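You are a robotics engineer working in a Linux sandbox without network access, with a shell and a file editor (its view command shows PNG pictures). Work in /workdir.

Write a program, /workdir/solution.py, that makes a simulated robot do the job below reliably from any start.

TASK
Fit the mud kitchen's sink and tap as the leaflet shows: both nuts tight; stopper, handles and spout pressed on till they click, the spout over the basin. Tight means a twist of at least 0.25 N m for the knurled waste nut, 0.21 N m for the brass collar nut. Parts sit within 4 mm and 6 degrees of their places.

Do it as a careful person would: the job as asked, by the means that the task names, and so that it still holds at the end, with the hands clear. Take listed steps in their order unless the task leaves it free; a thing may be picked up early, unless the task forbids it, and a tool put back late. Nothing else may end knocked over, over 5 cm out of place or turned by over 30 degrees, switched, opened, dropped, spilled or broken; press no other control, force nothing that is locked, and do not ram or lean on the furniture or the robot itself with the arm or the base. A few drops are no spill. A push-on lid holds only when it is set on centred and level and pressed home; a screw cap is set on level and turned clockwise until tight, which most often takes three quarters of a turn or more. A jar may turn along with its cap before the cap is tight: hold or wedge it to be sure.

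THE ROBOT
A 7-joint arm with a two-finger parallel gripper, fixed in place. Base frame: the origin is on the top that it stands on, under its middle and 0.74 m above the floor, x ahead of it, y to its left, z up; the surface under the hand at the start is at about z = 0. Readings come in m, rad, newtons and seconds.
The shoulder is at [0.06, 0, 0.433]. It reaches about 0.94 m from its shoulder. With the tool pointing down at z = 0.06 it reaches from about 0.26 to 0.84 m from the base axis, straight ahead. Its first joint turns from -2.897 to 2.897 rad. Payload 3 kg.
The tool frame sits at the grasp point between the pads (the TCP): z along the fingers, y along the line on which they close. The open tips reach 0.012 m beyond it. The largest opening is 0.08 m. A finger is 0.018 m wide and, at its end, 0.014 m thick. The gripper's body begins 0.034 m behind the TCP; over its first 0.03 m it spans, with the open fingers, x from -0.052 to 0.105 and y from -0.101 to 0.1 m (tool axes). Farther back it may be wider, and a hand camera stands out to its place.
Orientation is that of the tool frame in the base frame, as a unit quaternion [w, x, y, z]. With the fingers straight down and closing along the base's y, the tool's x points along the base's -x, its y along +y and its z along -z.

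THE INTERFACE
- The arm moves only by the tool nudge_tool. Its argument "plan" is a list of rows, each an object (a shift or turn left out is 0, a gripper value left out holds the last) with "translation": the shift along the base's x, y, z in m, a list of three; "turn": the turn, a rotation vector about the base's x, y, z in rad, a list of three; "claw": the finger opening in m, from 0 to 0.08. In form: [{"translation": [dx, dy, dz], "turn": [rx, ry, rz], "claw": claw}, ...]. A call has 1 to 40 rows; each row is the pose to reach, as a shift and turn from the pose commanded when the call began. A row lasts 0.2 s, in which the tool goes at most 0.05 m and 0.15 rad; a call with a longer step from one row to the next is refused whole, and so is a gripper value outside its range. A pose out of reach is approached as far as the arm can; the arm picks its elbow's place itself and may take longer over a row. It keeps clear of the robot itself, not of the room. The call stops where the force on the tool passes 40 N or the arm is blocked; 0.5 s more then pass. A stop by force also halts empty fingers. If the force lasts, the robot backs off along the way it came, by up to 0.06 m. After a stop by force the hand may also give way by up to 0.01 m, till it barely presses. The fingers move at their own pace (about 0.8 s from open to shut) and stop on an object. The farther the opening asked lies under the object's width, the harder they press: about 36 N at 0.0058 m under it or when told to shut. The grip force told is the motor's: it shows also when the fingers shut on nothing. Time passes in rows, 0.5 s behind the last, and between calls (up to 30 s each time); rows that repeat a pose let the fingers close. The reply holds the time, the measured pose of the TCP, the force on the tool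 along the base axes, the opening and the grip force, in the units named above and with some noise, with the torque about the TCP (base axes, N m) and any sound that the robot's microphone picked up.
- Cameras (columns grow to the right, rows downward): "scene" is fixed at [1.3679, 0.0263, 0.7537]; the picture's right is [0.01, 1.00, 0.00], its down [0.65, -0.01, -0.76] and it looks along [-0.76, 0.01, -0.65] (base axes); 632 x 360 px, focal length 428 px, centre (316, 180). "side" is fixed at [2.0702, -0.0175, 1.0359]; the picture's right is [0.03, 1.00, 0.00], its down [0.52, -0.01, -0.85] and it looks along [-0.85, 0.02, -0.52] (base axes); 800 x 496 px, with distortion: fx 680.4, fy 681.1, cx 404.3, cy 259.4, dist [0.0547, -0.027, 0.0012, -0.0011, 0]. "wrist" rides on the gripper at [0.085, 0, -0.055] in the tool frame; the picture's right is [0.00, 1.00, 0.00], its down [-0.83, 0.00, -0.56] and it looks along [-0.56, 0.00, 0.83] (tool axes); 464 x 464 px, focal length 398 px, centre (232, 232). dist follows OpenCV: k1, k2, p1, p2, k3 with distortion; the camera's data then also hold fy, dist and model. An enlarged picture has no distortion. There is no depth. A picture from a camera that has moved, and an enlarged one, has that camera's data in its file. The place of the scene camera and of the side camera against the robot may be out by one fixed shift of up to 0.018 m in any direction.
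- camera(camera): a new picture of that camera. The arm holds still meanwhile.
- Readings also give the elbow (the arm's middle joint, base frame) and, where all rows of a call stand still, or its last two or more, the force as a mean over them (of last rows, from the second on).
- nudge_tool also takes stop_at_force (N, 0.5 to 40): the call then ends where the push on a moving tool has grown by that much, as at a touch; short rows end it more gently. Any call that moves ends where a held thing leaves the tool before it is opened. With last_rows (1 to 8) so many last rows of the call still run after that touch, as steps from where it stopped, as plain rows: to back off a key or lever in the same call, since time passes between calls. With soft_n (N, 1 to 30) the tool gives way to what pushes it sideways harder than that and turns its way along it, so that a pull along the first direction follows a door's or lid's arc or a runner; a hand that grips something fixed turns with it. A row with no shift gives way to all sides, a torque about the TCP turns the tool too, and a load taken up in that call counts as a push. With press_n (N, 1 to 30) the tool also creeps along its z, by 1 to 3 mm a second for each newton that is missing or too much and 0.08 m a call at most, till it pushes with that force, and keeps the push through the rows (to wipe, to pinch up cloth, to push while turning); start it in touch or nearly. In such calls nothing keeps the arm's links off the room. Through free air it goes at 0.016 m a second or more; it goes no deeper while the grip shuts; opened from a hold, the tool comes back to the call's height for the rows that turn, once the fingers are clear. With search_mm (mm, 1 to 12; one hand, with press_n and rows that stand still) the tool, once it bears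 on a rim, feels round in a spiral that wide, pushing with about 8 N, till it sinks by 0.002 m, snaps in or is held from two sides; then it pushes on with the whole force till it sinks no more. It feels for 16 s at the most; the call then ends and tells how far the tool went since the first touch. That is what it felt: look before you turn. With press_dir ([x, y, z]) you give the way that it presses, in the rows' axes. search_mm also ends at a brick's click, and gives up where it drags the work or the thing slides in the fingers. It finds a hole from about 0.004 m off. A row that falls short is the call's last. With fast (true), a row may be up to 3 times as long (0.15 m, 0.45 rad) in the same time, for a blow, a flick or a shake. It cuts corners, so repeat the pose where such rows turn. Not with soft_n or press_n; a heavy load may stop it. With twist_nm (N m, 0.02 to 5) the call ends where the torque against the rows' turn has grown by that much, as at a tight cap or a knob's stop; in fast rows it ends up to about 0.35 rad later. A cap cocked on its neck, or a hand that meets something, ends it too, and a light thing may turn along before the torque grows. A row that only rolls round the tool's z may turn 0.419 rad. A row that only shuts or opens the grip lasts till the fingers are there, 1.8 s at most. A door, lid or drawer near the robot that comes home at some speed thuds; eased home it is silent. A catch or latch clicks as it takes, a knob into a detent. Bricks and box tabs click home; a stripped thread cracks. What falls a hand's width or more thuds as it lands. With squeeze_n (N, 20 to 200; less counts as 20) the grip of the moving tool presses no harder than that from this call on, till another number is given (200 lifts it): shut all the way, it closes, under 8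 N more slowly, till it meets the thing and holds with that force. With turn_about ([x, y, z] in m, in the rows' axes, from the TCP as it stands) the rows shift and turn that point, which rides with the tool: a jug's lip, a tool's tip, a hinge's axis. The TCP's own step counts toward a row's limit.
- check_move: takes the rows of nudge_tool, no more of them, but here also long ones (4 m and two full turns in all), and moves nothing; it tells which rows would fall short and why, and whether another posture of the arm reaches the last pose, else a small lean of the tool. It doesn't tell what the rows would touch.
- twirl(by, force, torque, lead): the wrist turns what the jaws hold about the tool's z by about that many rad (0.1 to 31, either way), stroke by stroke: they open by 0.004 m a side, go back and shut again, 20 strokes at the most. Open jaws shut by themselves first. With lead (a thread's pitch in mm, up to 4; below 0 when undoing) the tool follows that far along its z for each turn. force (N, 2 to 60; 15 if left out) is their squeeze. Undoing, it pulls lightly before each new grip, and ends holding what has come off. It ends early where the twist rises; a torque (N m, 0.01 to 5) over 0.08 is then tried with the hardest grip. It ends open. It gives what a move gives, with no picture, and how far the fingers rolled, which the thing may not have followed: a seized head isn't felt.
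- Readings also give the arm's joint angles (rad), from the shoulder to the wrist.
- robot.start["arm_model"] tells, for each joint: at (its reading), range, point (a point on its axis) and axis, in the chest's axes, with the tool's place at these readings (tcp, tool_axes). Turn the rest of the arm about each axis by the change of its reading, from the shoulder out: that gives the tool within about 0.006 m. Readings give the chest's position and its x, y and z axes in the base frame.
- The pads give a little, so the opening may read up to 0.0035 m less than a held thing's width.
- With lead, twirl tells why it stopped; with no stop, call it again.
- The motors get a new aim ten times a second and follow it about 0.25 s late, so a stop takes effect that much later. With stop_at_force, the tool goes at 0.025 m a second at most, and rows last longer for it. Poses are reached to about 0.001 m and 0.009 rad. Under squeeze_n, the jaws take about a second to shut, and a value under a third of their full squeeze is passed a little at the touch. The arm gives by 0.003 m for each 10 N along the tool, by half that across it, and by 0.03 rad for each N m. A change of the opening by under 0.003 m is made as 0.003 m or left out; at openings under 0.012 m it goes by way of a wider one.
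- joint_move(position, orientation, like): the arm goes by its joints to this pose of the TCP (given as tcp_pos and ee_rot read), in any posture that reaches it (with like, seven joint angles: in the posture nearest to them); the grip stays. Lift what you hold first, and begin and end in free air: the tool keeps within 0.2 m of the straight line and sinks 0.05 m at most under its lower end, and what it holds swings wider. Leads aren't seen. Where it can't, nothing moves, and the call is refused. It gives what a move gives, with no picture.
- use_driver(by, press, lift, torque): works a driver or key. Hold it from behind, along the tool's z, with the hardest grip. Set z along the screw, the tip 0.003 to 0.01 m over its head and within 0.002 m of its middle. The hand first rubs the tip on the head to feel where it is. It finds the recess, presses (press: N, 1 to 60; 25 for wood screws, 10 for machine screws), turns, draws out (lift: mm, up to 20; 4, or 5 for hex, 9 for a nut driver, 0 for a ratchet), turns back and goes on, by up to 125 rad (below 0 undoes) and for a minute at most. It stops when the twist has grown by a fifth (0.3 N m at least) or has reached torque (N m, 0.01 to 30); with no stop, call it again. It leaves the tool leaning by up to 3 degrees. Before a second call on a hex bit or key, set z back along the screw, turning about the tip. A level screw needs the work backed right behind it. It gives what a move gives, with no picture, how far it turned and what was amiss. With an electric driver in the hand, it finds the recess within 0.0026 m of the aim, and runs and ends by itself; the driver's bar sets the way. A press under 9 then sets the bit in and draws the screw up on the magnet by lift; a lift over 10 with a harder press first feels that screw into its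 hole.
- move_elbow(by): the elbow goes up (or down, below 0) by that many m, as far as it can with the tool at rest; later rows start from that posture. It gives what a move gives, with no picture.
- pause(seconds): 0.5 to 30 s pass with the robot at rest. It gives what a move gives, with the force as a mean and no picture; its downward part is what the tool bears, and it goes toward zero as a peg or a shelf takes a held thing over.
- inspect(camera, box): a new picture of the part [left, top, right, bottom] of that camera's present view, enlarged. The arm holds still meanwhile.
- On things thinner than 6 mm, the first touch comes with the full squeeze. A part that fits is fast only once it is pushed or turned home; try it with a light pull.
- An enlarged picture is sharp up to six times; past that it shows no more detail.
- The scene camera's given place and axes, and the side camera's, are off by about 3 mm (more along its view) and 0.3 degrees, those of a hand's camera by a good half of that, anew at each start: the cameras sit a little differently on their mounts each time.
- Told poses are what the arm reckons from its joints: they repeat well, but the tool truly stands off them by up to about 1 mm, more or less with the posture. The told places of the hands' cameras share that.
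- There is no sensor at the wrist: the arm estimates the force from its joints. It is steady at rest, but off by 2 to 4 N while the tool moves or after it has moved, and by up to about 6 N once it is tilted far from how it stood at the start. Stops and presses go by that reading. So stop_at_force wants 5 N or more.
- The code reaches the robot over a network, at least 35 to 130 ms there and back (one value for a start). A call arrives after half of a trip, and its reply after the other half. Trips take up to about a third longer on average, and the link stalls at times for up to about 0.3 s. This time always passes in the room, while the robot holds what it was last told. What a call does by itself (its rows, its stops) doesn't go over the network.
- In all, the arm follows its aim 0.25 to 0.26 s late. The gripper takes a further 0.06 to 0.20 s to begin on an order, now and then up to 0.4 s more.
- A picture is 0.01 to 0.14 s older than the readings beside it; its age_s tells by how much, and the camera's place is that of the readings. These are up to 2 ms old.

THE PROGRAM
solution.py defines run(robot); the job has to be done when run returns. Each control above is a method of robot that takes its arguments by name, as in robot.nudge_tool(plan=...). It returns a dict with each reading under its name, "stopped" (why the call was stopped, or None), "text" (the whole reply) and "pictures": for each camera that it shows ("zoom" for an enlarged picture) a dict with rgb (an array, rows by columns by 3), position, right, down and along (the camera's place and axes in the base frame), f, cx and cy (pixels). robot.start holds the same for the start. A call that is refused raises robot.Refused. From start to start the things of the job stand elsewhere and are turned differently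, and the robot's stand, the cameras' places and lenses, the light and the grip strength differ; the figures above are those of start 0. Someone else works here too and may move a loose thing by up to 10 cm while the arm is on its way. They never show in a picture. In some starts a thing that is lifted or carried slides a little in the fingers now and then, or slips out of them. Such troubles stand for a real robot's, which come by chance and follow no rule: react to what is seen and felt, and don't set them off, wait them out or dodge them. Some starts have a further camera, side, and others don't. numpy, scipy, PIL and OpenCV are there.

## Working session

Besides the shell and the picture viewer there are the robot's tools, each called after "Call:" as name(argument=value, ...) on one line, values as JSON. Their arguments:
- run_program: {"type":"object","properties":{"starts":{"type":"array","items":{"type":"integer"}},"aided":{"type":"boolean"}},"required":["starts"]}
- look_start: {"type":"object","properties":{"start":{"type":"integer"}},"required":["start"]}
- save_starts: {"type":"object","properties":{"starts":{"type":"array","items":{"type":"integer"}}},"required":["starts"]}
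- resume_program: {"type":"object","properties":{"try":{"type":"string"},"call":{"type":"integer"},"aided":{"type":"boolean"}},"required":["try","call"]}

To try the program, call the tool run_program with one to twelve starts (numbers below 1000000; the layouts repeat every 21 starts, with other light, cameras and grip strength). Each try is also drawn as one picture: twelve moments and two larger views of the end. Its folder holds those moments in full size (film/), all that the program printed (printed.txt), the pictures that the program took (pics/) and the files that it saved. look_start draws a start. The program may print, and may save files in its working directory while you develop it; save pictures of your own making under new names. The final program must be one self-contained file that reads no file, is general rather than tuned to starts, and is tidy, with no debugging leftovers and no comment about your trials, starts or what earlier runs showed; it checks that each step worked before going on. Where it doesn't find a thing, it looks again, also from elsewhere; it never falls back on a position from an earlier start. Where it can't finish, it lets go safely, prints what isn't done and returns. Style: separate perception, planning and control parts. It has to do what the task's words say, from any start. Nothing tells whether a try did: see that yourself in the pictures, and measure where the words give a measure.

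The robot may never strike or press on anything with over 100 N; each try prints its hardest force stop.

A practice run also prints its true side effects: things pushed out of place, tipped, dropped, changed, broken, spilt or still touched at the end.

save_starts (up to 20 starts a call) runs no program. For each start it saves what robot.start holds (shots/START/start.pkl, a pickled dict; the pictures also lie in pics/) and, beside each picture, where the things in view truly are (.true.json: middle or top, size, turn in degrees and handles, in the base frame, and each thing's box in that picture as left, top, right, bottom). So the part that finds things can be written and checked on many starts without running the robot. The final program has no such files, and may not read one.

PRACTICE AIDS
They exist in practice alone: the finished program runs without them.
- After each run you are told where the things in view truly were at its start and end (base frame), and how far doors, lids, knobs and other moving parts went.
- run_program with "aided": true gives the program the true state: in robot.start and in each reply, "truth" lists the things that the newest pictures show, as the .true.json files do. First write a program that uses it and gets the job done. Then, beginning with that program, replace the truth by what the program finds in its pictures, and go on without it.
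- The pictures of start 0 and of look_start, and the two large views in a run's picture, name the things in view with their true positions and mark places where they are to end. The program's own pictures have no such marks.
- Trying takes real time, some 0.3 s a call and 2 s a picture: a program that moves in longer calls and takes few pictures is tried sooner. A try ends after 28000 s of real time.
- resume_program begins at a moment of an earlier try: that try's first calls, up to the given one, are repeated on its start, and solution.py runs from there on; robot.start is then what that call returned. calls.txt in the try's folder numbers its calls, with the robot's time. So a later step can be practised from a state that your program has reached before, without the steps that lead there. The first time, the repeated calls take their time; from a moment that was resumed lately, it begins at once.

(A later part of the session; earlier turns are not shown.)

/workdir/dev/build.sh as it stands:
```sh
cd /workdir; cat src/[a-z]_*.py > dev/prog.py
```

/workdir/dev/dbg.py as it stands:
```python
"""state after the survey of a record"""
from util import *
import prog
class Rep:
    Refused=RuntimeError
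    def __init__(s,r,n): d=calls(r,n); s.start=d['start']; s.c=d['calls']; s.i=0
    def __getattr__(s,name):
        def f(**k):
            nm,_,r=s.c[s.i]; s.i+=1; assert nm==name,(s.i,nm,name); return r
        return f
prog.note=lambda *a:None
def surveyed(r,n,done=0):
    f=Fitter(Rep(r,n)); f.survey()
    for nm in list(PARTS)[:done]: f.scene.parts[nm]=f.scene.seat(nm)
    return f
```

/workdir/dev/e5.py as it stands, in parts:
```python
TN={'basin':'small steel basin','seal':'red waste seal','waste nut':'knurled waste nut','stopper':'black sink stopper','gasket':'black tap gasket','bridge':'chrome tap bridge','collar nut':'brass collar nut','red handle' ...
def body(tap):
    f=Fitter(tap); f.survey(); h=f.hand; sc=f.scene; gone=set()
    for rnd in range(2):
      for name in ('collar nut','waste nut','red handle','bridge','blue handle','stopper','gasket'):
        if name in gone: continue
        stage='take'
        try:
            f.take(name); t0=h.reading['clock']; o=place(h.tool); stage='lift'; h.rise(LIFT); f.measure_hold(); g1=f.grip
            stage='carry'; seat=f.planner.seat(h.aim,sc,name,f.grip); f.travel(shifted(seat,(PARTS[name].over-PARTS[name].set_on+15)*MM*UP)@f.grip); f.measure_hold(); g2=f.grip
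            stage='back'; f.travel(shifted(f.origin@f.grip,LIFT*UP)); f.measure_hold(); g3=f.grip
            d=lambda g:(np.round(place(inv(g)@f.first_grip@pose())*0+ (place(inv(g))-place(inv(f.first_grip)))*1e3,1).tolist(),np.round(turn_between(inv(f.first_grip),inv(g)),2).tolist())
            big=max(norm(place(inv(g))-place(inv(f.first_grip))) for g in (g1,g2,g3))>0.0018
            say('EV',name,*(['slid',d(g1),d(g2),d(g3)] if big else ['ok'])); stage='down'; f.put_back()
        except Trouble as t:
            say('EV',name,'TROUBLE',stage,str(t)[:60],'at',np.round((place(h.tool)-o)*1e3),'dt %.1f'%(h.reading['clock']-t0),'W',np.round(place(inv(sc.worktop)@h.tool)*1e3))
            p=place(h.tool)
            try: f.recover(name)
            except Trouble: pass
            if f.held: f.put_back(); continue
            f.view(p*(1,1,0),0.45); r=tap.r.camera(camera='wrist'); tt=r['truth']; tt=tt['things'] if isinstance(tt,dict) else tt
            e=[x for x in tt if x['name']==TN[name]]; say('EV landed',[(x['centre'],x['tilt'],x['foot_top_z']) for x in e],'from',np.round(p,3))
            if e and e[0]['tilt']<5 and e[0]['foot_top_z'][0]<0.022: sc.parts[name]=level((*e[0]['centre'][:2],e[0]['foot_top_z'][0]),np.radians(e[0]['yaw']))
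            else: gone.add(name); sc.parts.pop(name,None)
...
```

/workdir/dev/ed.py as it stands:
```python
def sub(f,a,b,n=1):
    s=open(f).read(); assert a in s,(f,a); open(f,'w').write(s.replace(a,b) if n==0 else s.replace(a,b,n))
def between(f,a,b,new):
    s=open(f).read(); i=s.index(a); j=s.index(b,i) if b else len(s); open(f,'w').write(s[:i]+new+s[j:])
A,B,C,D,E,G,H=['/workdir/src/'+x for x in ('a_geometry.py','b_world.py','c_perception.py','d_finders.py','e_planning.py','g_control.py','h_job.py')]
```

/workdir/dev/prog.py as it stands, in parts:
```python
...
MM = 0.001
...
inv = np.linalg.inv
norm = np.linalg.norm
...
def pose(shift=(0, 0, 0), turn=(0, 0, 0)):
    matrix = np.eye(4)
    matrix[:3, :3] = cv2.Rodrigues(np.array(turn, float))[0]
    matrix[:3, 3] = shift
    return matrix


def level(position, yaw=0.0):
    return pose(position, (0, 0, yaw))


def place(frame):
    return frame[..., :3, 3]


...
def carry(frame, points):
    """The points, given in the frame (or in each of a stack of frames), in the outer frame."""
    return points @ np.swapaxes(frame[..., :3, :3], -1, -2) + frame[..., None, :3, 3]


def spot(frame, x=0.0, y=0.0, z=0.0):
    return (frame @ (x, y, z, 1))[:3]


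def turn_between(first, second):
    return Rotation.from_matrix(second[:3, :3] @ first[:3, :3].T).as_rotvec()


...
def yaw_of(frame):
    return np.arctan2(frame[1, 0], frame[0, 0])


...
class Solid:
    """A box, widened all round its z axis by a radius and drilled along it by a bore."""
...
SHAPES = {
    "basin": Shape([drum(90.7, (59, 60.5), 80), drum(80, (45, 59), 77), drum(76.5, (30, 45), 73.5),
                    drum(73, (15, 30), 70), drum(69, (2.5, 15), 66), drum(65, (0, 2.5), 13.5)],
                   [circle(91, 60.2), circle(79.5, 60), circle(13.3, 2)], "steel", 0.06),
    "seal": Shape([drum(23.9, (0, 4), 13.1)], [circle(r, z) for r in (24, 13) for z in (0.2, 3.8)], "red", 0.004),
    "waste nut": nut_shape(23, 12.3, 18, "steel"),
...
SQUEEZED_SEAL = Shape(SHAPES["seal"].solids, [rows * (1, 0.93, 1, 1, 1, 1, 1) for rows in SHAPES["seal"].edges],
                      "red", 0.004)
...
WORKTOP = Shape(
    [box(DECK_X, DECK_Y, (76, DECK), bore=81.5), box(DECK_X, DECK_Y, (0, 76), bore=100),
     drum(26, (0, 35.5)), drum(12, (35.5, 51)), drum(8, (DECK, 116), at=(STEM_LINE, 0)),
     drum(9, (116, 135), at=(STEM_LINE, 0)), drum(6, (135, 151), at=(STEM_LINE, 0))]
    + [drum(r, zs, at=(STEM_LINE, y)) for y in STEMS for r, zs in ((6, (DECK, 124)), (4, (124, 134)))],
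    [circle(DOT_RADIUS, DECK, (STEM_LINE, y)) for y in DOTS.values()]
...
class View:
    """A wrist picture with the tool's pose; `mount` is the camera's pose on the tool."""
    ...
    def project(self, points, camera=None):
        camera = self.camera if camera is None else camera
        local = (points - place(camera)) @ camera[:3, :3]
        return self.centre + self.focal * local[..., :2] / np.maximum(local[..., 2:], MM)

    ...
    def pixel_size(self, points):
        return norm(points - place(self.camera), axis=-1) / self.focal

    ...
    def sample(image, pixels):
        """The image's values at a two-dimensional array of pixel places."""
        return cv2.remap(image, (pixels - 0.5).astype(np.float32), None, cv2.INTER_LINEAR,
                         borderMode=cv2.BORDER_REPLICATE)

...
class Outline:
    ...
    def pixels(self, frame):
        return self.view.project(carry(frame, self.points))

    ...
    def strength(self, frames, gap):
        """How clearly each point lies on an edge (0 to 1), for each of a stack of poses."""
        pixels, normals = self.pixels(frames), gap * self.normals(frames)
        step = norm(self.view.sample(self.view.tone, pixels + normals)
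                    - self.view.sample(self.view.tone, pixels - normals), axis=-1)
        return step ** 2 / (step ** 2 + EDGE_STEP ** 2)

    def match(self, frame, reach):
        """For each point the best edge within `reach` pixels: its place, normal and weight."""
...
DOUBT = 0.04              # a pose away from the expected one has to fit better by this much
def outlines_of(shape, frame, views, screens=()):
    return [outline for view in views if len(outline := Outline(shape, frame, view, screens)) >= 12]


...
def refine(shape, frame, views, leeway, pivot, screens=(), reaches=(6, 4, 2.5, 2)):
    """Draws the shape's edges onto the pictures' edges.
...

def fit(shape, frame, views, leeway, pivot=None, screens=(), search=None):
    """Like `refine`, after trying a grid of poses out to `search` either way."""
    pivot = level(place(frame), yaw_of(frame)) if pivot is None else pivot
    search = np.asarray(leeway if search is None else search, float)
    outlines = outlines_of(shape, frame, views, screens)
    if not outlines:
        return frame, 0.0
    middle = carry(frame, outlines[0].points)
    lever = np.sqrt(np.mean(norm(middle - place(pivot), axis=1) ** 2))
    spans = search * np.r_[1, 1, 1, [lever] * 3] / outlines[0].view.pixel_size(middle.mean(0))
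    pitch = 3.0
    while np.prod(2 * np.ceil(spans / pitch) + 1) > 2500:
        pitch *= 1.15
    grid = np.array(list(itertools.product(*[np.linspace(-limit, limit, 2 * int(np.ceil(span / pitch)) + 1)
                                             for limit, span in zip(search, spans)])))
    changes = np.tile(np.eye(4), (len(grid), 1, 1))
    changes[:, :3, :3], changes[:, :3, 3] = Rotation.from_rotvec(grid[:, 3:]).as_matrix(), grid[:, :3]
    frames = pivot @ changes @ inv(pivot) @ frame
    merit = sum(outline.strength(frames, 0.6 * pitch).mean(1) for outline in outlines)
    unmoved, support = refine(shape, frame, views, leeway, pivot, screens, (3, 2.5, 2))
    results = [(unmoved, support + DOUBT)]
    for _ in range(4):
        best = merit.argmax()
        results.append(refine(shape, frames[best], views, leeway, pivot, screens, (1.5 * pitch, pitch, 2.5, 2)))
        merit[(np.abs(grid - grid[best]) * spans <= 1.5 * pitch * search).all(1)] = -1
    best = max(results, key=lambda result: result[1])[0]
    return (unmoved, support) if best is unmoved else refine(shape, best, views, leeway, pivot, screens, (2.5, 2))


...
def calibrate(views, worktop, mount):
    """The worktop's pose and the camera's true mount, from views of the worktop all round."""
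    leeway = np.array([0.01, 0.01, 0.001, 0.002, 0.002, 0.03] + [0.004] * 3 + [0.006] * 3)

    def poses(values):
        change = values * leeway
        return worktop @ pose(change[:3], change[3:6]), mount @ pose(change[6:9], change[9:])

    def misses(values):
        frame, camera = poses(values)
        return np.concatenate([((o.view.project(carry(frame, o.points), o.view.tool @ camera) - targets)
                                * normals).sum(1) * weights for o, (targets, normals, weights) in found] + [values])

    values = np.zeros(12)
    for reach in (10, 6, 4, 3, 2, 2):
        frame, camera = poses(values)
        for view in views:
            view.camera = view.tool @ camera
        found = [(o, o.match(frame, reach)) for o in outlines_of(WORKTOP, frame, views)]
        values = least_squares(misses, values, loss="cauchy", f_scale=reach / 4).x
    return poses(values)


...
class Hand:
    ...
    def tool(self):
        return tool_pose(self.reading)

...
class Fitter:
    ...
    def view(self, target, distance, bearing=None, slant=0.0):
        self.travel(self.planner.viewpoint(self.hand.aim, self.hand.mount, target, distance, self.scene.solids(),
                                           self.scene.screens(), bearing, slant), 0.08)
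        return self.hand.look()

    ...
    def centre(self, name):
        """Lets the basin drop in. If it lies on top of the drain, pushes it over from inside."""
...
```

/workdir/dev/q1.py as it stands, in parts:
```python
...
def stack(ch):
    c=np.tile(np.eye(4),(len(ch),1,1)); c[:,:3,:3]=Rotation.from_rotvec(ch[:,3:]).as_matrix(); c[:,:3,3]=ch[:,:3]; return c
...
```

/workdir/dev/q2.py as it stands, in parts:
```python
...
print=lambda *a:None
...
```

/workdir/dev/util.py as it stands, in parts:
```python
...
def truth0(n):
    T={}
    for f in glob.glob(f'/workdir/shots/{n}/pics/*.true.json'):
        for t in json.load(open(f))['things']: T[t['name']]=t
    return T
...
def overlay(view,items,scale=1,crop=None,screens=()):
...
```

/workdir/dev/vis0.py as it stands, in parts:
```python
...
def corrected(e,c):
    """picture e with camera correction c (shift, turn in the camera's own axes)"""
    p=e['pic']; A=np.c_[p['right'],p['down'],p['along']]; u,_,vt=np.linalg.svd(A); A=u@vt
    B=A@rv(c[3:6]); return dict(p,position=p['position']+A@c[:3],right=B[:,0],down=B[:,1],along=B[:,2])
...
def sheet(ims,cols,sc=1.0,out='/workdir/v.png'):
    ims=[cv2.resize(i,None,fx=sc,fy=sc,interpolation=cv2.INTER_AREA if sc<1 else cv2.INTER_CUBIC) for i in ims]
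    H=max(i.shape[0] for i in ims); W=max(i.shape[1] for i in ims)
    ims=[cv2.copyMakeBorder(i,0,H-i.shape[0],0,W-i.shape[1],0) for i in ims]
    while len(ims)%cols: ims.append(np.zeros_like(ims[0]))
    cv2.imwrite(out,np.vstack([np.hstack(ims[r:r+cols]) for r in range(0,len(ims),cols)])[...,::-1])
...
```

```bash
cd /workdir/dev; cp -r ../src /tmp/src_042; python - <<'E'
from ed import *
sub(A,'''def level(position''','''def poses(changes):
    """A stack of poses from rows of six numbers: a shift and a turn."""
    matrices = np.tile(np.eye(4), (len(changes), 1, 1))
    matrices[:, :3, :3], matrices[:, :3, 3] = Rotation.from_rotvec(changes[:, 3:]).as_matrix(), changes[:, :3]
    return matrices


def level(position''')
between(C,'def fit(shape',None,'''def climb(merit, frames, pivot, spread, shares, tries=50):
    """Moves each of the poses uphill by random steps about the pivot, which is given in their frame.

    The steps are the spread times one share after another. Returns the poses, the best first."""
    random, rows = np.random.default_rng(0), np.arange(len(frames))
    for share in shares:
        steps = random.normal(size=(tries, 6)) * spread * share
        steps[0] = 0
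        tried = frames[:, None] @ (pivot @ poses(steps) @ inv(pivot))
        merits = merit(tried.reshape(-1, 4, 4), share).reshape(-1, tries)
        frames = tried[rows, merits.argmax(1)]
    return frames[np.argsort(-merits.max(1))]


def distinct(frames, points, gap, count):
    """The first few of the poses that put the points at least that gap from each other's."""
    chosen = []
    for frame in frames:
        if all(norm(carry(frame, points) - carry(other, points), axis=1).mean() > gap for other in chosen):
            chosen.append(frame)
        if len(chosen) == count:
            break
    return np.array(chosen)


def fit(shape, frame, views, leeway, pivot=None, screens=(), search=None):
    """Like `refine`, after a search among the poses out to `search` either way."""
    pivot = level(place(frame), yaw_of(frame)) if pivot is None else pivot
    search = np.asarray(leeway if search is None else search, float)
    outlines = outlines_of(shape, frame, views, screens)
    if not outlines:
        return frame, 0.0
    points = outlines[0].points
    pixel = outlines[0].view.pixel_size(carry(frame, points.mean(0)))[0]
    frames = pivot @ poses(np.random.default_rng(0).uniform(-search, search, (2000, 6))) @ inv(pivot) @ frame
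    span = np.median(norm(outlines[0].pixels(frames) - outlines[0].pixels(frame), axis=-1))

    def merit(stack, share):
        return sum(outline.strength(stack, np.clip(share * span, 1.2, 5)).mean(1) for outline in outlines)

    frames = distinct(frames[np.argsort(-merit(frames, 0.2))], points, 2 * pixel, 12)
    frames = climb(merit, frames, inv(frame) @ pivot, search, np.geomspace(0.2, 0.02, 8))
    unmoved, support = refine(shape, frame, views, leeway, pivot, screens, (3, 2.5, 2))
    results = [refine(shape, start, views, leeway, pivot, screens, (3, 2.5, 2))
               for start in distinct(frames, points, 2 * pixel, 4)]
    best, most = max(results, key=lambda result: result[1])
    return (unmoved, support) if most < support + DOUBT else refine(shape, best, views, leeway, pivot, screens, (2.5, 2))
''')
sub(D,'''    def poses(values):
        change = values * leeway
        return worktop @ pose(change[:3], change[3:6]), mount @ pose(change[6:9], change[9:])
''','''    def corrected(values):
        return np.array([worktop, mount]) @ poses((values * leeway).reshape(2, 6))
''')
sub(D,'poses(values)\n','corrected(values)\n',0)
E
sh build.sh; cat > q3.py <<'E'
from util import *
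import time
def load():
    for fn in sorted(glob.glob('/tmp/fits_*.pkl')):
        for e in pickle.load(open(fn,'rb')):
            e['id']=fn[10:-4]+' %d'%e['n']; e['views']=[View(v['pic'],v['tool'],v['opening'],v['mount']) for v in e['views']]; e['screens']=[Solid(*x) for x in e['screens']]; yield e
if __name__=='__main__':
  T=0;k=0;D=[]
  for e in load():
    sh=SQUEEZED_SEAL if e['sq'] else SHAPES[e['name']]; turns=(1,1,1,1,1,bool(sh.period)); lee,se=e['leeway'],e['search']
    hand=e['pivot'] is not None
    if hand and not e['sq']: lee=(0.003,0.001,0.003,0.03,0.06,0.02); se=(0.007,0.001,0.007,0.12 if e['name']=='spout' else 0.04,0.15,0.03)
    t=time.time(); f,s=fit(sh,e['frame'],e['views'],np.multiply(lee,turns),e['pivot'],e['screens'],None if se is None else np.multiply(se,turns)); T+=time.time()-t;k+=1
    d=(place(f)-place(e['old'][0]))*1e3; D.append(s-e['old'][1])
    if norm(d)>0.8 or s<0.5: print(e['id'],e['name'],'hand' if hand else '','%.2f -> %.2f'%(e['old'][1],s),'old',(place(e['old'][0])-place(e['frame']))*1e3,'new',(place(f)-place(e['frame']))*1e3,turn_between(e['frame'],f))
  print(k,T/k,np.mean(D))
E
python q3.py | sed 's/  */ /g'
```

```text
40_4 51 basin hand 0.68 -> 0.81 old [-4.28 -5.68 -0.86] new [-4.89 -4.12 -2.34] [ 0.01 -0.01 0. ]
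41_1 48 basin hand 0.52 -> 0.79 old [-0.36 2.69 4.58] new [0.99 1.97 2.7 ] [-0.04 -0.03 -0.01]
41_1 63 basin 0.78 -> 0.77 old [ 2.52 1.46 -11.98] new [ 1.64 1.16 -12.49] [ 0. -0.01 0. ]
41_1 305 red handle 0.44 -> 0.44 old [0.41 0.08 0. ] new [0.41 0.08 0. ] [ 0. 0. -0.]
41_1 374 spout hand 0.70 -> 0.74 old [ 0.23 -0.23 0.5 ] new [-0.85 -0.87 1.65] [-0.01 0.01 0. ]
41_1 387 spout 0.76 -> 0.75 old [-1.3 0.14 3.29] new [ 0.45 0.23 -1.01] [-0. 0.03 0.03]
41_3 43 basin hand 0.88 -> 0.88 old [ 2.29 -2.12 4.22] new [ 2.86 -2.48 3.68] [ 0. -0.03 -0. ]
41_3 47 basin hand 0.65 -> 0.70 old [2.23 0.51 1.58] new [3.41 1.26 0.38] [0.03 0.04 0.01]
41_3 139 stopper hand 0.63 -> 0.71 old [-0.3 0.03 0.42] new [-0.9 0.13 -4.86] [-0.01 -0.01 -0. ]
41_3 146 stopper 0.19 -> 0.20 old [-1.76 -2.27 0. ] new [-4.98 -0.81 0. ] [0. 0. 0.]
41_3 195 stopper 0.73 -> 0.75 old [-0.09 0.41 -3.55] new [-0.9 0.46 -2.67] [-0.01 -0.01 -0. ]
41_3 302 bridge 0.25 -> 0.26 old [ 0.49 -8.79 0. ] new [ 3.19 -1.31 0. ] [0. 0. 0.12]
41_5 71 seal hand 0.13 -> 0.13 old [ 0.06 -0.01 0. ] new [ 0.06 -0.01 0. ] [0. 0. 0.]
41_5 74 seal hand 0.05 -> 0.05 old [-0.01 0.01 -0. ] new [-0.01 0.01 -0. ] [0. 0. 0.]
41_5 95 seal hand 0.13 -> 0.17 old [-0.23 0.07 -0. ] new [-0.72 0.3 -0. ] [ 0. -0. -0.]
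41_5 98 seal hand 0.06 -> 0.06 old [-0.2 0.06 -0. ] new [-0.2 0.06 -0. ] [-0. 0. -0.]
41_5 119 seal hand 0.10 -> 0.10 old [0.17 0.01 0. ] new [0.17 0.01 0. ] [ 0. -0. 0.]
41_5 134 seal 0.43 -> 0.46 old [-0.1 0.02 0. ] new [-1.26 0.1 0. ] [0. 0. 0.]
41_5 138 seal hand 0.11 -> 0.11 old [-0.18 -0. -0. ] new [-0.18 -0. -0. ] [ 0. -0. 0.]
41_5 141 seal hand 0.06 -> 0.11 old [ 0.3 -0. 0. ] new [-7.61 0.09 -0.02] [-0. -0. -0.]
41_7 45 basin hand 0.82 -> 0.92 old [ 2.14 -1.42 -2.88] new [ 0.52 -0. -0.97] [-0.02 -0.03 -0.01]
41_7 62 basin 0.86 -> 0.88 old [-0.72 0.17 -9.96] new [ 0.04 -0.82 -11.55] [ 0. -0.01 -0. ]
41_7 96 waste nut 0.53 -> 0.53 old [1.01 1.89 0. ] new [-0.43 1.88 0. ] [0. 0. 0.]
41_7 137 stopper 0.48 -> 0.48 old [0.31 0.58 0. ] new [0.31 0.58 0. ] [0. 0. 0.]
41_7 151 stopper 0.49 -> 0.49 old [0.63 0.48 0. ] new [0.63 0.48 0. ] [0. 0. 0.]
41_7 185 gasket 0.45 -> 0.45 old [-0.53 0.4 0. ] new [-0.53 0.4 0. ] [ 0. 0. -0.01]
41_7 270 gasket 0.97 -> 0.94 old [ 0.46 -0.53 -19.38] new [ -0.03 0.31 -19.98] [-0. -0.01 -0. ]
41_7 350 red handle 0.46 -> 0.49 old [-0.85 -1.1 0. ] new [-0.82 -1.24 0. ] [ 0. 0. -0.]
41_7 382 blue handle 0.46 -> 0.45 old [-1.12 -0.25 0. ] new [-1.11 -0.23 0. ] [0. 0. 0.02]
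41_7 411 spout 0.56 -> 0.63 old [0.33 0.03 0. ] new [-1.89 -2.12 0. ] [0. 0. 0.03]
41_7 415 spout hand 0.76 -> 0.78 old [-2.71 -2.31 -0.86] new [-3.59 -1.73 0.22] [0. 0.01 0.02]
41_7 419 spout hand 0.46 -> 0.81 old [-8.06 -7.77 0.96] new [ 3.69 -11.26 -1.48] [-0.05 -0.04 0.01]
41_7 427 spout hand 0.42 -> 0.80 old [ 6.24 -1.13 -5.33] new [ 3.33 -11.59 -0.5 ] [-0.06 -0.03 0. ]
41_7 430 spout hand 0.49 -> 0.79 old [ 8.72 0.79 -5.08] new [ 1.7 -12.3 0.09] [-0.06 -0.02 0.01]
41_7 439 spout hand 0.52 -> 0.80 old [-3.94 -5.76 -1.69] new [ 0.03 -12.29 0.58] [-0.07 -0. 0. ]
41_7 442 spout hand 0.50 -> 0.79 old [-3.02 -6.76 -1.43] new [ 1.47 -12.05 -0.05] [-0.06 -0.01 0. ]
41_7 451 spout hand 0.55 -> 0.76 old [-4.58 -7.02 -1.14] new [ 0.4 -11.12 -0.44] [-0.06 -0. -0. ]
41_7 454 spout hand 0.52 -> 0.78 old [-6.09 -7.59 -1.11] new [ 0.11 -11.69 0.33] [-0.06 -0. -0.01]
41_7 463 spout hand 0.62 -> 0.77 old [-1.25 -8.3 -2.79] new [ -2.11 -11.22 0.71] [-0.06 0.02 -0.01]
42_10 93 red handle 0.51 -> 0.49 old [1.15 0.7 0. ] new [0.8 0.55 0. ] [0. 0. 0.01]
231 0.3622711871093486 0.013563182965134476
```

```bash
cd /workdir/dev; cat > q4.py <<'E'
from q3 import *
want=['41_1 305','41_7 350','41_7 382','41_7 137','41_7 185','41_7 96','41_3 139','41_7 151']; ims=[]
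for e in load():
    if e['id'] in want:
        sh=SHAPES[e['name']]; v=e['views'][0]; f=e['old'][0]
        f2,s2=fit(sh,f,[v],(.003,.003,.004,.05,.05,.05*bool(sh.period)),None,e['screens'])
        print(e['id'],e['name'],'%.2f free %.2f'%(e['old'][1],s2),(place(f2)-place(f))*1e3,turn_between(f,f2),'dist %.3f'%norm(place(v.camera)-place(f)))
        im=overlay(v,[(sh,f)],1,(v.project(spot(f,z=sh.top/2)),90 if e['name']!='gasket' else 230),e['screens']); cv2.putText(im,e['id'],(5,20),0,0.6,(255,0,255),2); ims.append(im)
sheet(ims,4,0.85)
E
python q4.py
```

```text
41_1 305 red handle 0.44 free 0.59 [-1.32 -1.51  1.68] [-0. -0.  0.] dist 0.115
41_3 139 stopper 0.63 free 0.71 [-0.63  0.12 -5.36] [-0.02 -0.03 -0.  ] dist 0.131
41_7 96 waste nut 0.53 free 0.87 [-0.72 -2.32 -1.72] [ 0. -0.  0.] dist 0.113
41_7 137 stopper 0.48 free 0.71 [-0.91 -1.85 -3.77] [ 0.05 -0.03  0.  ] dist 0.118
41_7 151 stopper 0.49 free 0.72 [-0.67 -1.32 -3.54] [ 0.05 -0.03  0.  ] dist 0.120
41_7 185 gasket 0.45 free 0.71 [ 1.08 -0.63 -2.9 ] [0.   0.01 0.  ] dist 0.082
41_7 350 red handle 0.46 free 0.56 [ 0.75  1.35 -1.12] [ 0.  0. -0.] dist 0.113
41_7 382 blue handle 0.46 free 0.56 [ 1.87  0.66 -1.35] [-0.    0.   -0.01] dist 0.113
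```

View /workdir/v.png

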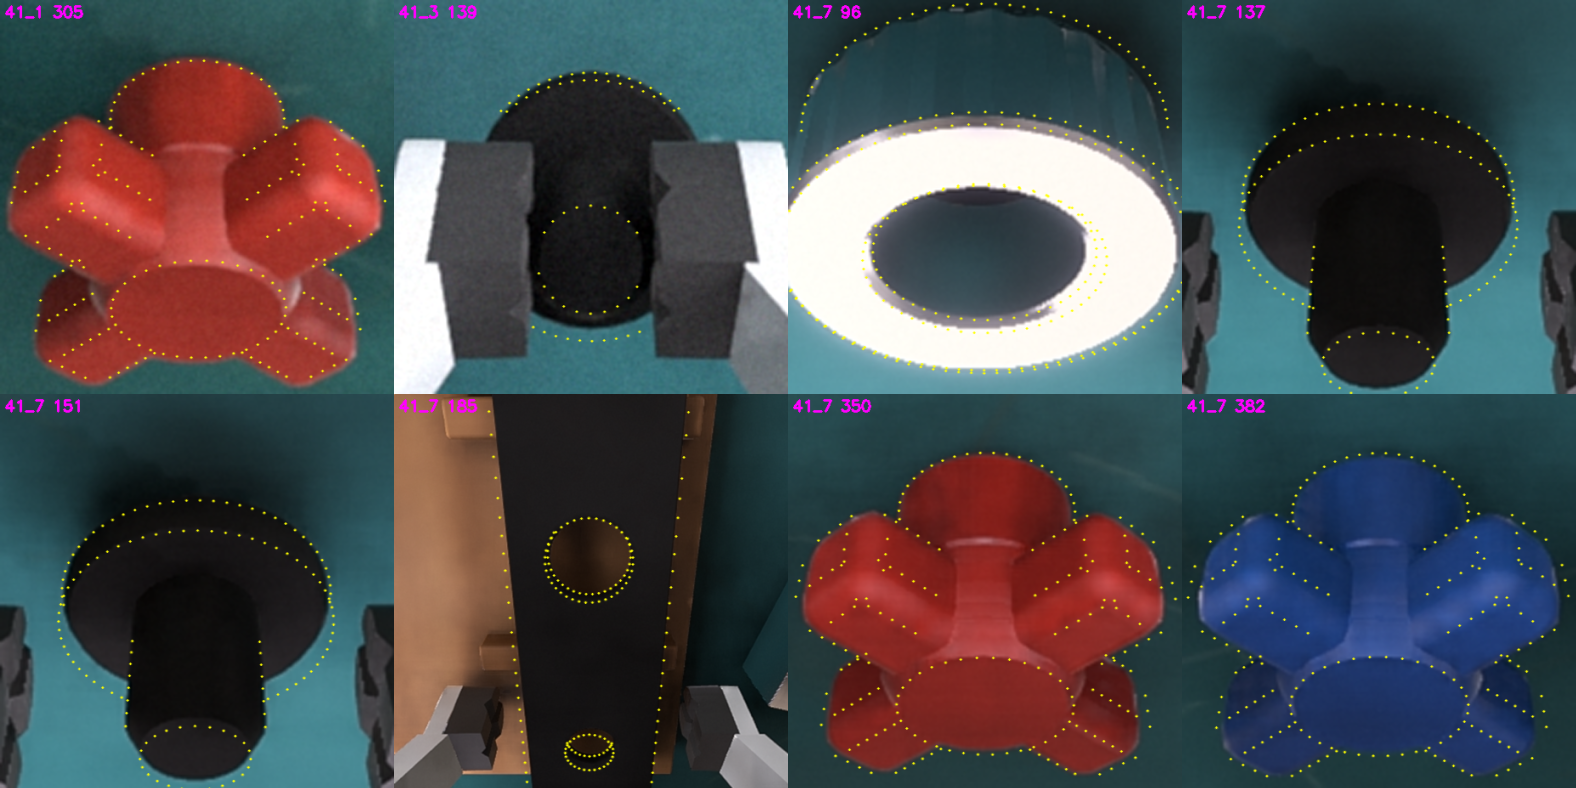

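```bash
cd /workdir/dev; cat > q5.py <<'E'
from dbg import *
for n in (0,1,3,5,7,9):
    T=truth0(n); print(n,[(T[TN[k]].get('size'),T[TN[k]]['foot_top_z']) for k in ('stopper','waste nut','red handle')])
keep={}
_cal=prog.calibrate
def cal(views,w,m): keep['a']=(views,w,m); return _cal(views,w,m)
prog.calibrate=cal
for r,n in ((41,1),(41,3),(41,5),(41,7),(42,10),(42,8),(38,0),(38,6)):
    try: f=surveyed(r,n)
    except Exception as e: print(r,n,repr(e)); continue
    views_,w0,m0=keep['a']; f0=views_[0].focal
    print(n,'f',f0,'now: Wz %.2f'%(f.scene.worktop[2,3]*1e3),'mount',place(inv(m0)@f.hand.mount)*1e3)
    for zl,fl,k1l in ((0.005,0,0),(0.005,0.03,0),(0.005,0.03,0.1)):
        lee=np.array([0.01,0.01,zl,0.002,0.002,0.03]+[0.004]*3+[0.006]*3+[fl,k1l]); W,M=f.scene.worktop,f.hand.mount
        def proj(o,fr,cam,c):
            u=(o.view.project(carry(fr,o.points),o.view.tool@cam)-o.view.centre)/f0; return o.view.centre+f0*u*(1+c[12])*(1+c[13]*(u**2).sum(1,keepdims=True))
        for v in views_: v.camera=v.tool@M
        found=[(o,o.match(W,3)) for o in outlines_of(WORKTOP,W,views_)]
        def mis(x):
            c=x*lee; fr,cam=W@pose(c[:3],c[3:6]),M@pose(c[6:9],c[9:12])
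            return np.concatenate([((proj(o,fr,cam,c)-t)*nn).sum(1)*w for o,(t,nn,w) in found]+[x])
        s=least_squares(mis,np.zeros(14),loss='cauchy',f_scale=0.5); c=s.x*lee
        print('    cost %.1f'%s.cost,'dW',c[:3]*1e3,'dM',c[6:9]*1e3,'df%% %.2f k1 %.3f'%(c[12]*100,c[13]))
E
python q5.py
```

```text
0 [([0.034, 0.034, 0.029], [0.0, 0.029]), ([0.046, 0.046, 0.018], [0.0, 0.018]), ([0.044, 0.044, 0.026], [0.0, 0.026])]
1 [([0.034, 0.034, 0.029], [0.0, 0.029]), ([0.046, 0.046, 0.018], [0.0, 0.018]), ([0.044, 0.044, 0.026], [0.0, 0.026])]
3 [([0.034, 0.034, 0.029], [0.0, 0.029]), ([0.046, 0.046, 0.018], [0.0, 0.018]), ([0.044, 0.044, 0.026], [0.0, 0.026])]
5 [([0.034, 0.034, 0.029], [0.0, 0.029]), ([0.046, 0.046, 0.018], [0.0, 0.018]), ([0.044, 0.044, 0.026], [0.0, 0.026])]
7 [([0.034, 0.034, 0.029], [0.0, 0.029]), ([0.046, 0.046, 0.018], [0.0, 0.018]), ([0.044, 0.044, 0.026], [0.0, 0.026])]
9 [([0.034, 0.034, 0.029], [0.0, 0.029]), ([0.046, 0.046, 0.018], [0.0, 0.018]), ([0.044, 0.044, 0.026], [0.0, 0.026])]
1 f 397.8 now: Wz 0.27 mount [-1.56 -0.45 -0.23]
    cost 328.0 dW [ 0.03  0.01 -0.05] dM [ 0.01 -0.09  0.09] df% 0.00 k1 0.000
    cost 327.8 dW [ 0.03  0.01 -0.28] dM [ 0.01 -0.33 -0.04] df% 0.13 k1 0.000
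    cost 322.5 dW [ 0.16  0.02 -0.97] dM [-0.1  -1.12  0.47] df% 0.55 k1 -0.012
3 f 397.8 now: Wz -0.48 mount [-0.99  1.39 -0.51]
    cost 258.2 dW [ 0.02  0.   -0.08] dM [-0.01 -0.09  0.09] df% 0.00 k1 0.000
    cost 257.4 dW [ 0.    0.01 -0.17] dM [-0.03 -0.17 -0.25] df% 0.15 k1 0.000
    cost 255.9 dW [ 0.04 -0.01 -0.41] dM [-0.07 -0.42  0.25] df% 0.21 k1 -0.006
5 f 397.8 now: Wz -0.52 mount [ 1.1  -2.46  1.87]
    cost 312.5 dW [ 0.    0.   -0.13] dM [ 0.02 -0.14  0.14] df% 0.00 k1 0.000
    cost 309.9 dW [-0.06 -0.01 -0.31] dM [ 0.12 -0.21 -0.66] df% 0.31 k1 0.000
    cost 306.2 dW [-0.01  0.02 -0.59] dM [ 0.   -0.62 -0.46] df% 0.57 k1 -0.009
7 f 397.8 now: Wz -2.12 mount [ 0.01 -2.13  0.4 ]
    cost 230.5 dW [ 0.01 -0.01 -0.02] dM [ 0.   -0.05  0.03] df% 0.00 k1 0.000
    cost 230.3 dW [ 0.   -0.   -0.06] dM [ 0.02 -0.07 -0.13] df% 0.06 k1 0.000
    cost 227.5 dW [ 0.02 -0.   -0.27] dM [-0.05 -0.36 -0.08] df% 0.27 k1 -0.007
10 f 397.8 now: Wz 0.99 mount [3.2  1.53 2.26]
    cost 274.9 dW [ 0.02 -0.    0.13] dM [-0.    0.09 -0.09] df% 0.00 k1 0.000
    cost 270.7 dW [-0.04  0.   -0.12] dM [-0.07 -0.09 -0.9 ] df% 0.34 k1 0.000
    cost 268.6 dW [-0.   -0.01 -0.21] dM [-0.03 -0.28 -0.86] df% 0.52 k1 -0.006
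8 f 397.8 now: Wz 0.11 mount [-1.86 -1.2  -2.59]
    cost 222.1 dW [ 0.03  0.01 -0.08] dM [-0.01 -0.11  0.11] df% 0.00 k1 0.000
    cost 221.7 dW [ 0.02  0.01 -0.14] dM [-0.02 -0.17 -0.13] df% 0.10 k1 0.000
    cost 219.2 dW [ 0.02 -0.02 -0.32] dM [-0.06 -0.3   0.14] df% 0.21 k1 -0.006
0 f 397.8 now: Wz -1.29 mount [ 0.27 -0.43 -0.56]
    cost 176.0 dW [ 0.01 -0.   -0.07] dM [-0.   -0.08  0.07] df% 0.00 k1 0.000
    cost 174.7 dW [-0.    0.01 -0.17] dM [-0.03 -0.14 -0.33] df% 0.15 k1 0.000
    cost 172.7 dW [ 0.  -0.  -0.2] dM [-0.  -0.2 -0.4] df% 0.30 k1 -0.005
6 f 397.8 now: Wz -0.33 mount [ 1.55 -1.73 -4.09]
    cost 284.6 dW [ 0.    0.02 -0.05] dM [-0.02 -0.05  0.06] df% 0.00 k1 0.000
    cost 278.7 dW [-0.    0.03 -0.57] dM [ 0.05 -0.77 -0.89] df% 0.54 k1 0.000
    cost 277.5 dW [ 0.04  0.02 -0.66] dM [ 0.09 -0.92 -0.68] df% 0.63 k1 -0.005
```

```bash
cd /workdir/dev; cat > q6.py <<'E'
from dbg import *
keep={}; _cal=prog.calibrate
def cal(views,w,m): keep['a']=(views,w,m); return _cal(views,w,m)
prog.calibrate=cal; out={}
for r,n in ((41,1),(41,3),(41,5),(41,7),(42,10),(42,8),(38,0),(38,6)):
    f=surveyed(r,n); vs,w0,m0=keep['a']
    out[n]=dict(views=[dict(pic=dict(rgb=v.rgb,f=v.focal,cx=v.centre[0],cy=v.centre[1]),tool=v.tool,opening=v.opening) for v in vs],w0=w0,m0=m0,W=f.scene.worktop,M=f.hand.mount)
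pickle.dump(out,open('/tmp/cal.pkl','wb'))
E
python q6.py; cat > q7.py <<'E'
from util import *
C=pickle.load(open('/tmp/cal.pkl','rb')); ims=[]
for n in (1,7,10,0):
    c=C[n]; rgb=np.median([v['pic']['rgb'] for v in c['views']],0).astype(np.uint8); v=View(dict(c['views'][0]['pic'],rgb=rgb),np.eye(4),0.08,c['M'])
    print(n,[x['opening'] for x in c['views']])
    row=[]
    for s in (-1,1):
        ys=s*np.arange(34,62,1/14)[::s]; zs=np.arange(34,-6,-1/14)[::-1][::-1]-18
        P=np.stack(np.broadcast_arrays(9.0,ys[None],zs[:,None]),-1)*MM
        im=View.sample(rgb,v.project(P)); im=(255*(im/255.)**0.6).astype(np.uint8)
        for z in (12,0,-7): im[int((16-z)*14),::6]=(255,255,0)
        for y in (40,54): im[::6,np.argmin(abs(abs(ys)-y))]=(255,255,0)
        row.append(im[:400])
    im=np.hstack(row); cv2.putText(im,str(n),(380,20),0,0.7,(255,0,255),2); ims.append(im)
cv2.imwrite('/workdir/v.png',np.vstack([np.hstack(ims[:2]),np.hstack(ims[2:])])[...,::-1])
E
python q7.py
```

```text
1 [0.0799, 0.0799, 0.0799, 0.0799, 0.0799, 0.0799, 0.0799]
7 [0.0799, 0.0799, 0.0799, 0.0799, 0.0799, 0.0799, 0.0799]
10 [0.0799, 0.0799, 0.0799, 0.0799, 0.0799, 0.0799, 0.0799]
0 [0.08, 0.08, 0.08, 0.08, 0.08, 0.08, 0.08]
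```

View /workdir/v.png

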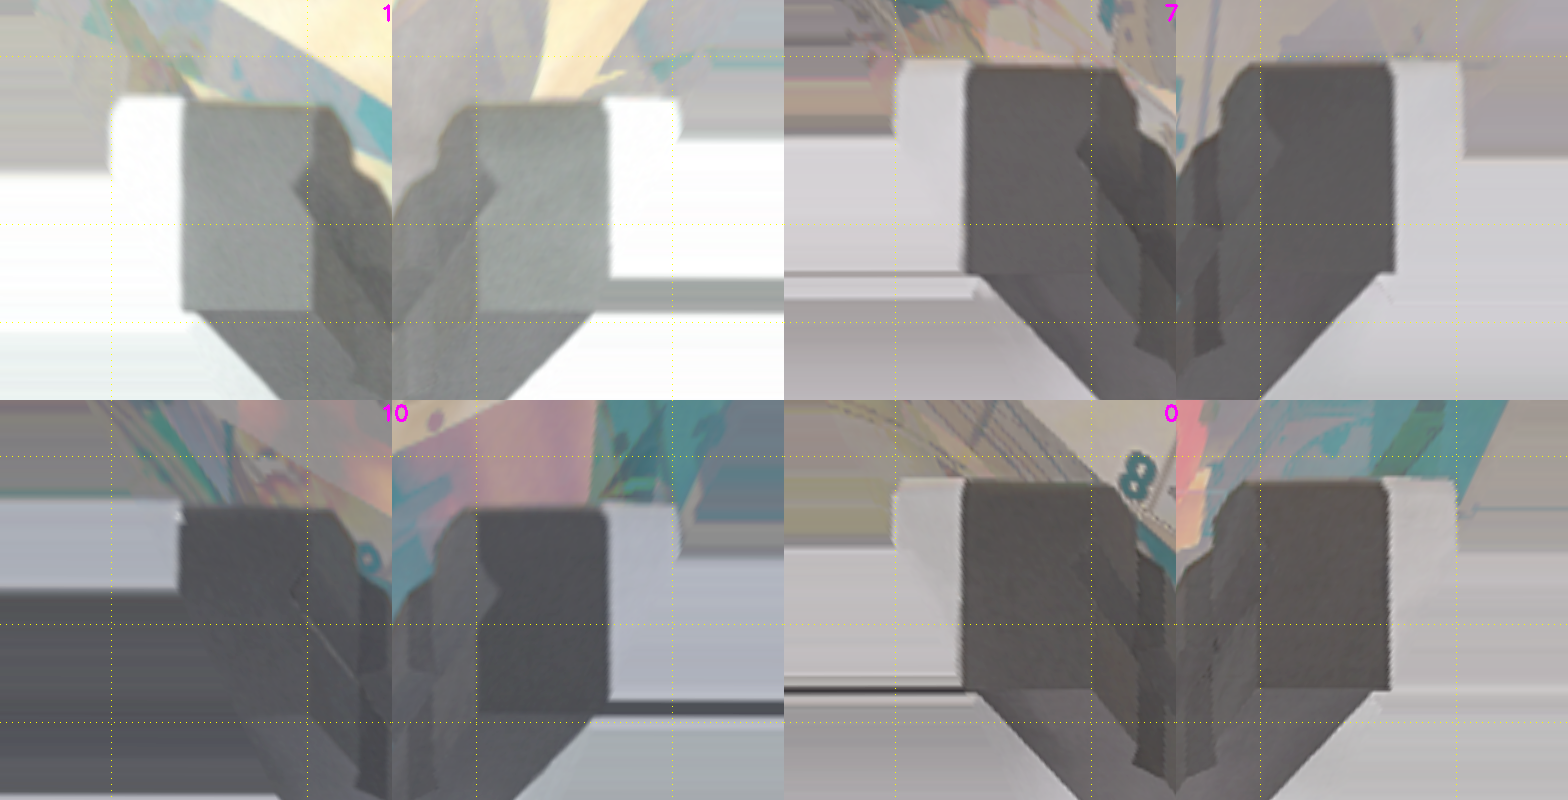

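```bash
cd /workdir/dev; python - <<'E'
from ed import *
sub(D,'leeway = np.array([0.01, 0.01, 0.001, 0.002, 0.002, 0.03]','leeway = np.array([0.01, 0.01, 0, 0.002, 0.002, 0.03]')
E
sh build.sh; export OMP_NUM_THREADS=1 OPENBLAS_NUM_THREADS=1; (for a in "41 1 r1" "41 7 r1" "41 3 r1"; do echo $a; done) | xargs -P 2 -L1 python q2.py; python - <<'E'
from q3 import *
from collections import defaultdict
S=defaultdict(list)
for e in load():
    k=e['id'].split()[0]
    if k in('41_1','41_7','41_3'): S[(e['name'],'hand' if e['pivot'] is not None else 'lies')].append((k[-1],round(float(e['old'][1]),2)))
for k,v in S.items(): print(k,' '.join(f'{a}:{b}' for a,b in v))
E
```

```text
41 7 2 43/472
41 1 18 132/403
41 3 2 41/394
('basin', 'lies') 1:0.77 1:0.77 1:0.77 3:0.91 3:0.8 7:0.9 7:0.82
('basin', 'hand') 1:0.73 1:0.69
('seal', 'lies') 1:0.76 1:0.61 1:0.94
('seal', 'hand') 1:0.61 1:0.65
('waste nut', 'lies') 1:0.82 1:0.86 1:0.88
('waste nut', 'hand') 1:0.83 1:0.8
('stopper', 'lies') 1:0.7 1:0.64
('stopper', 'hand') 1:0.74
```

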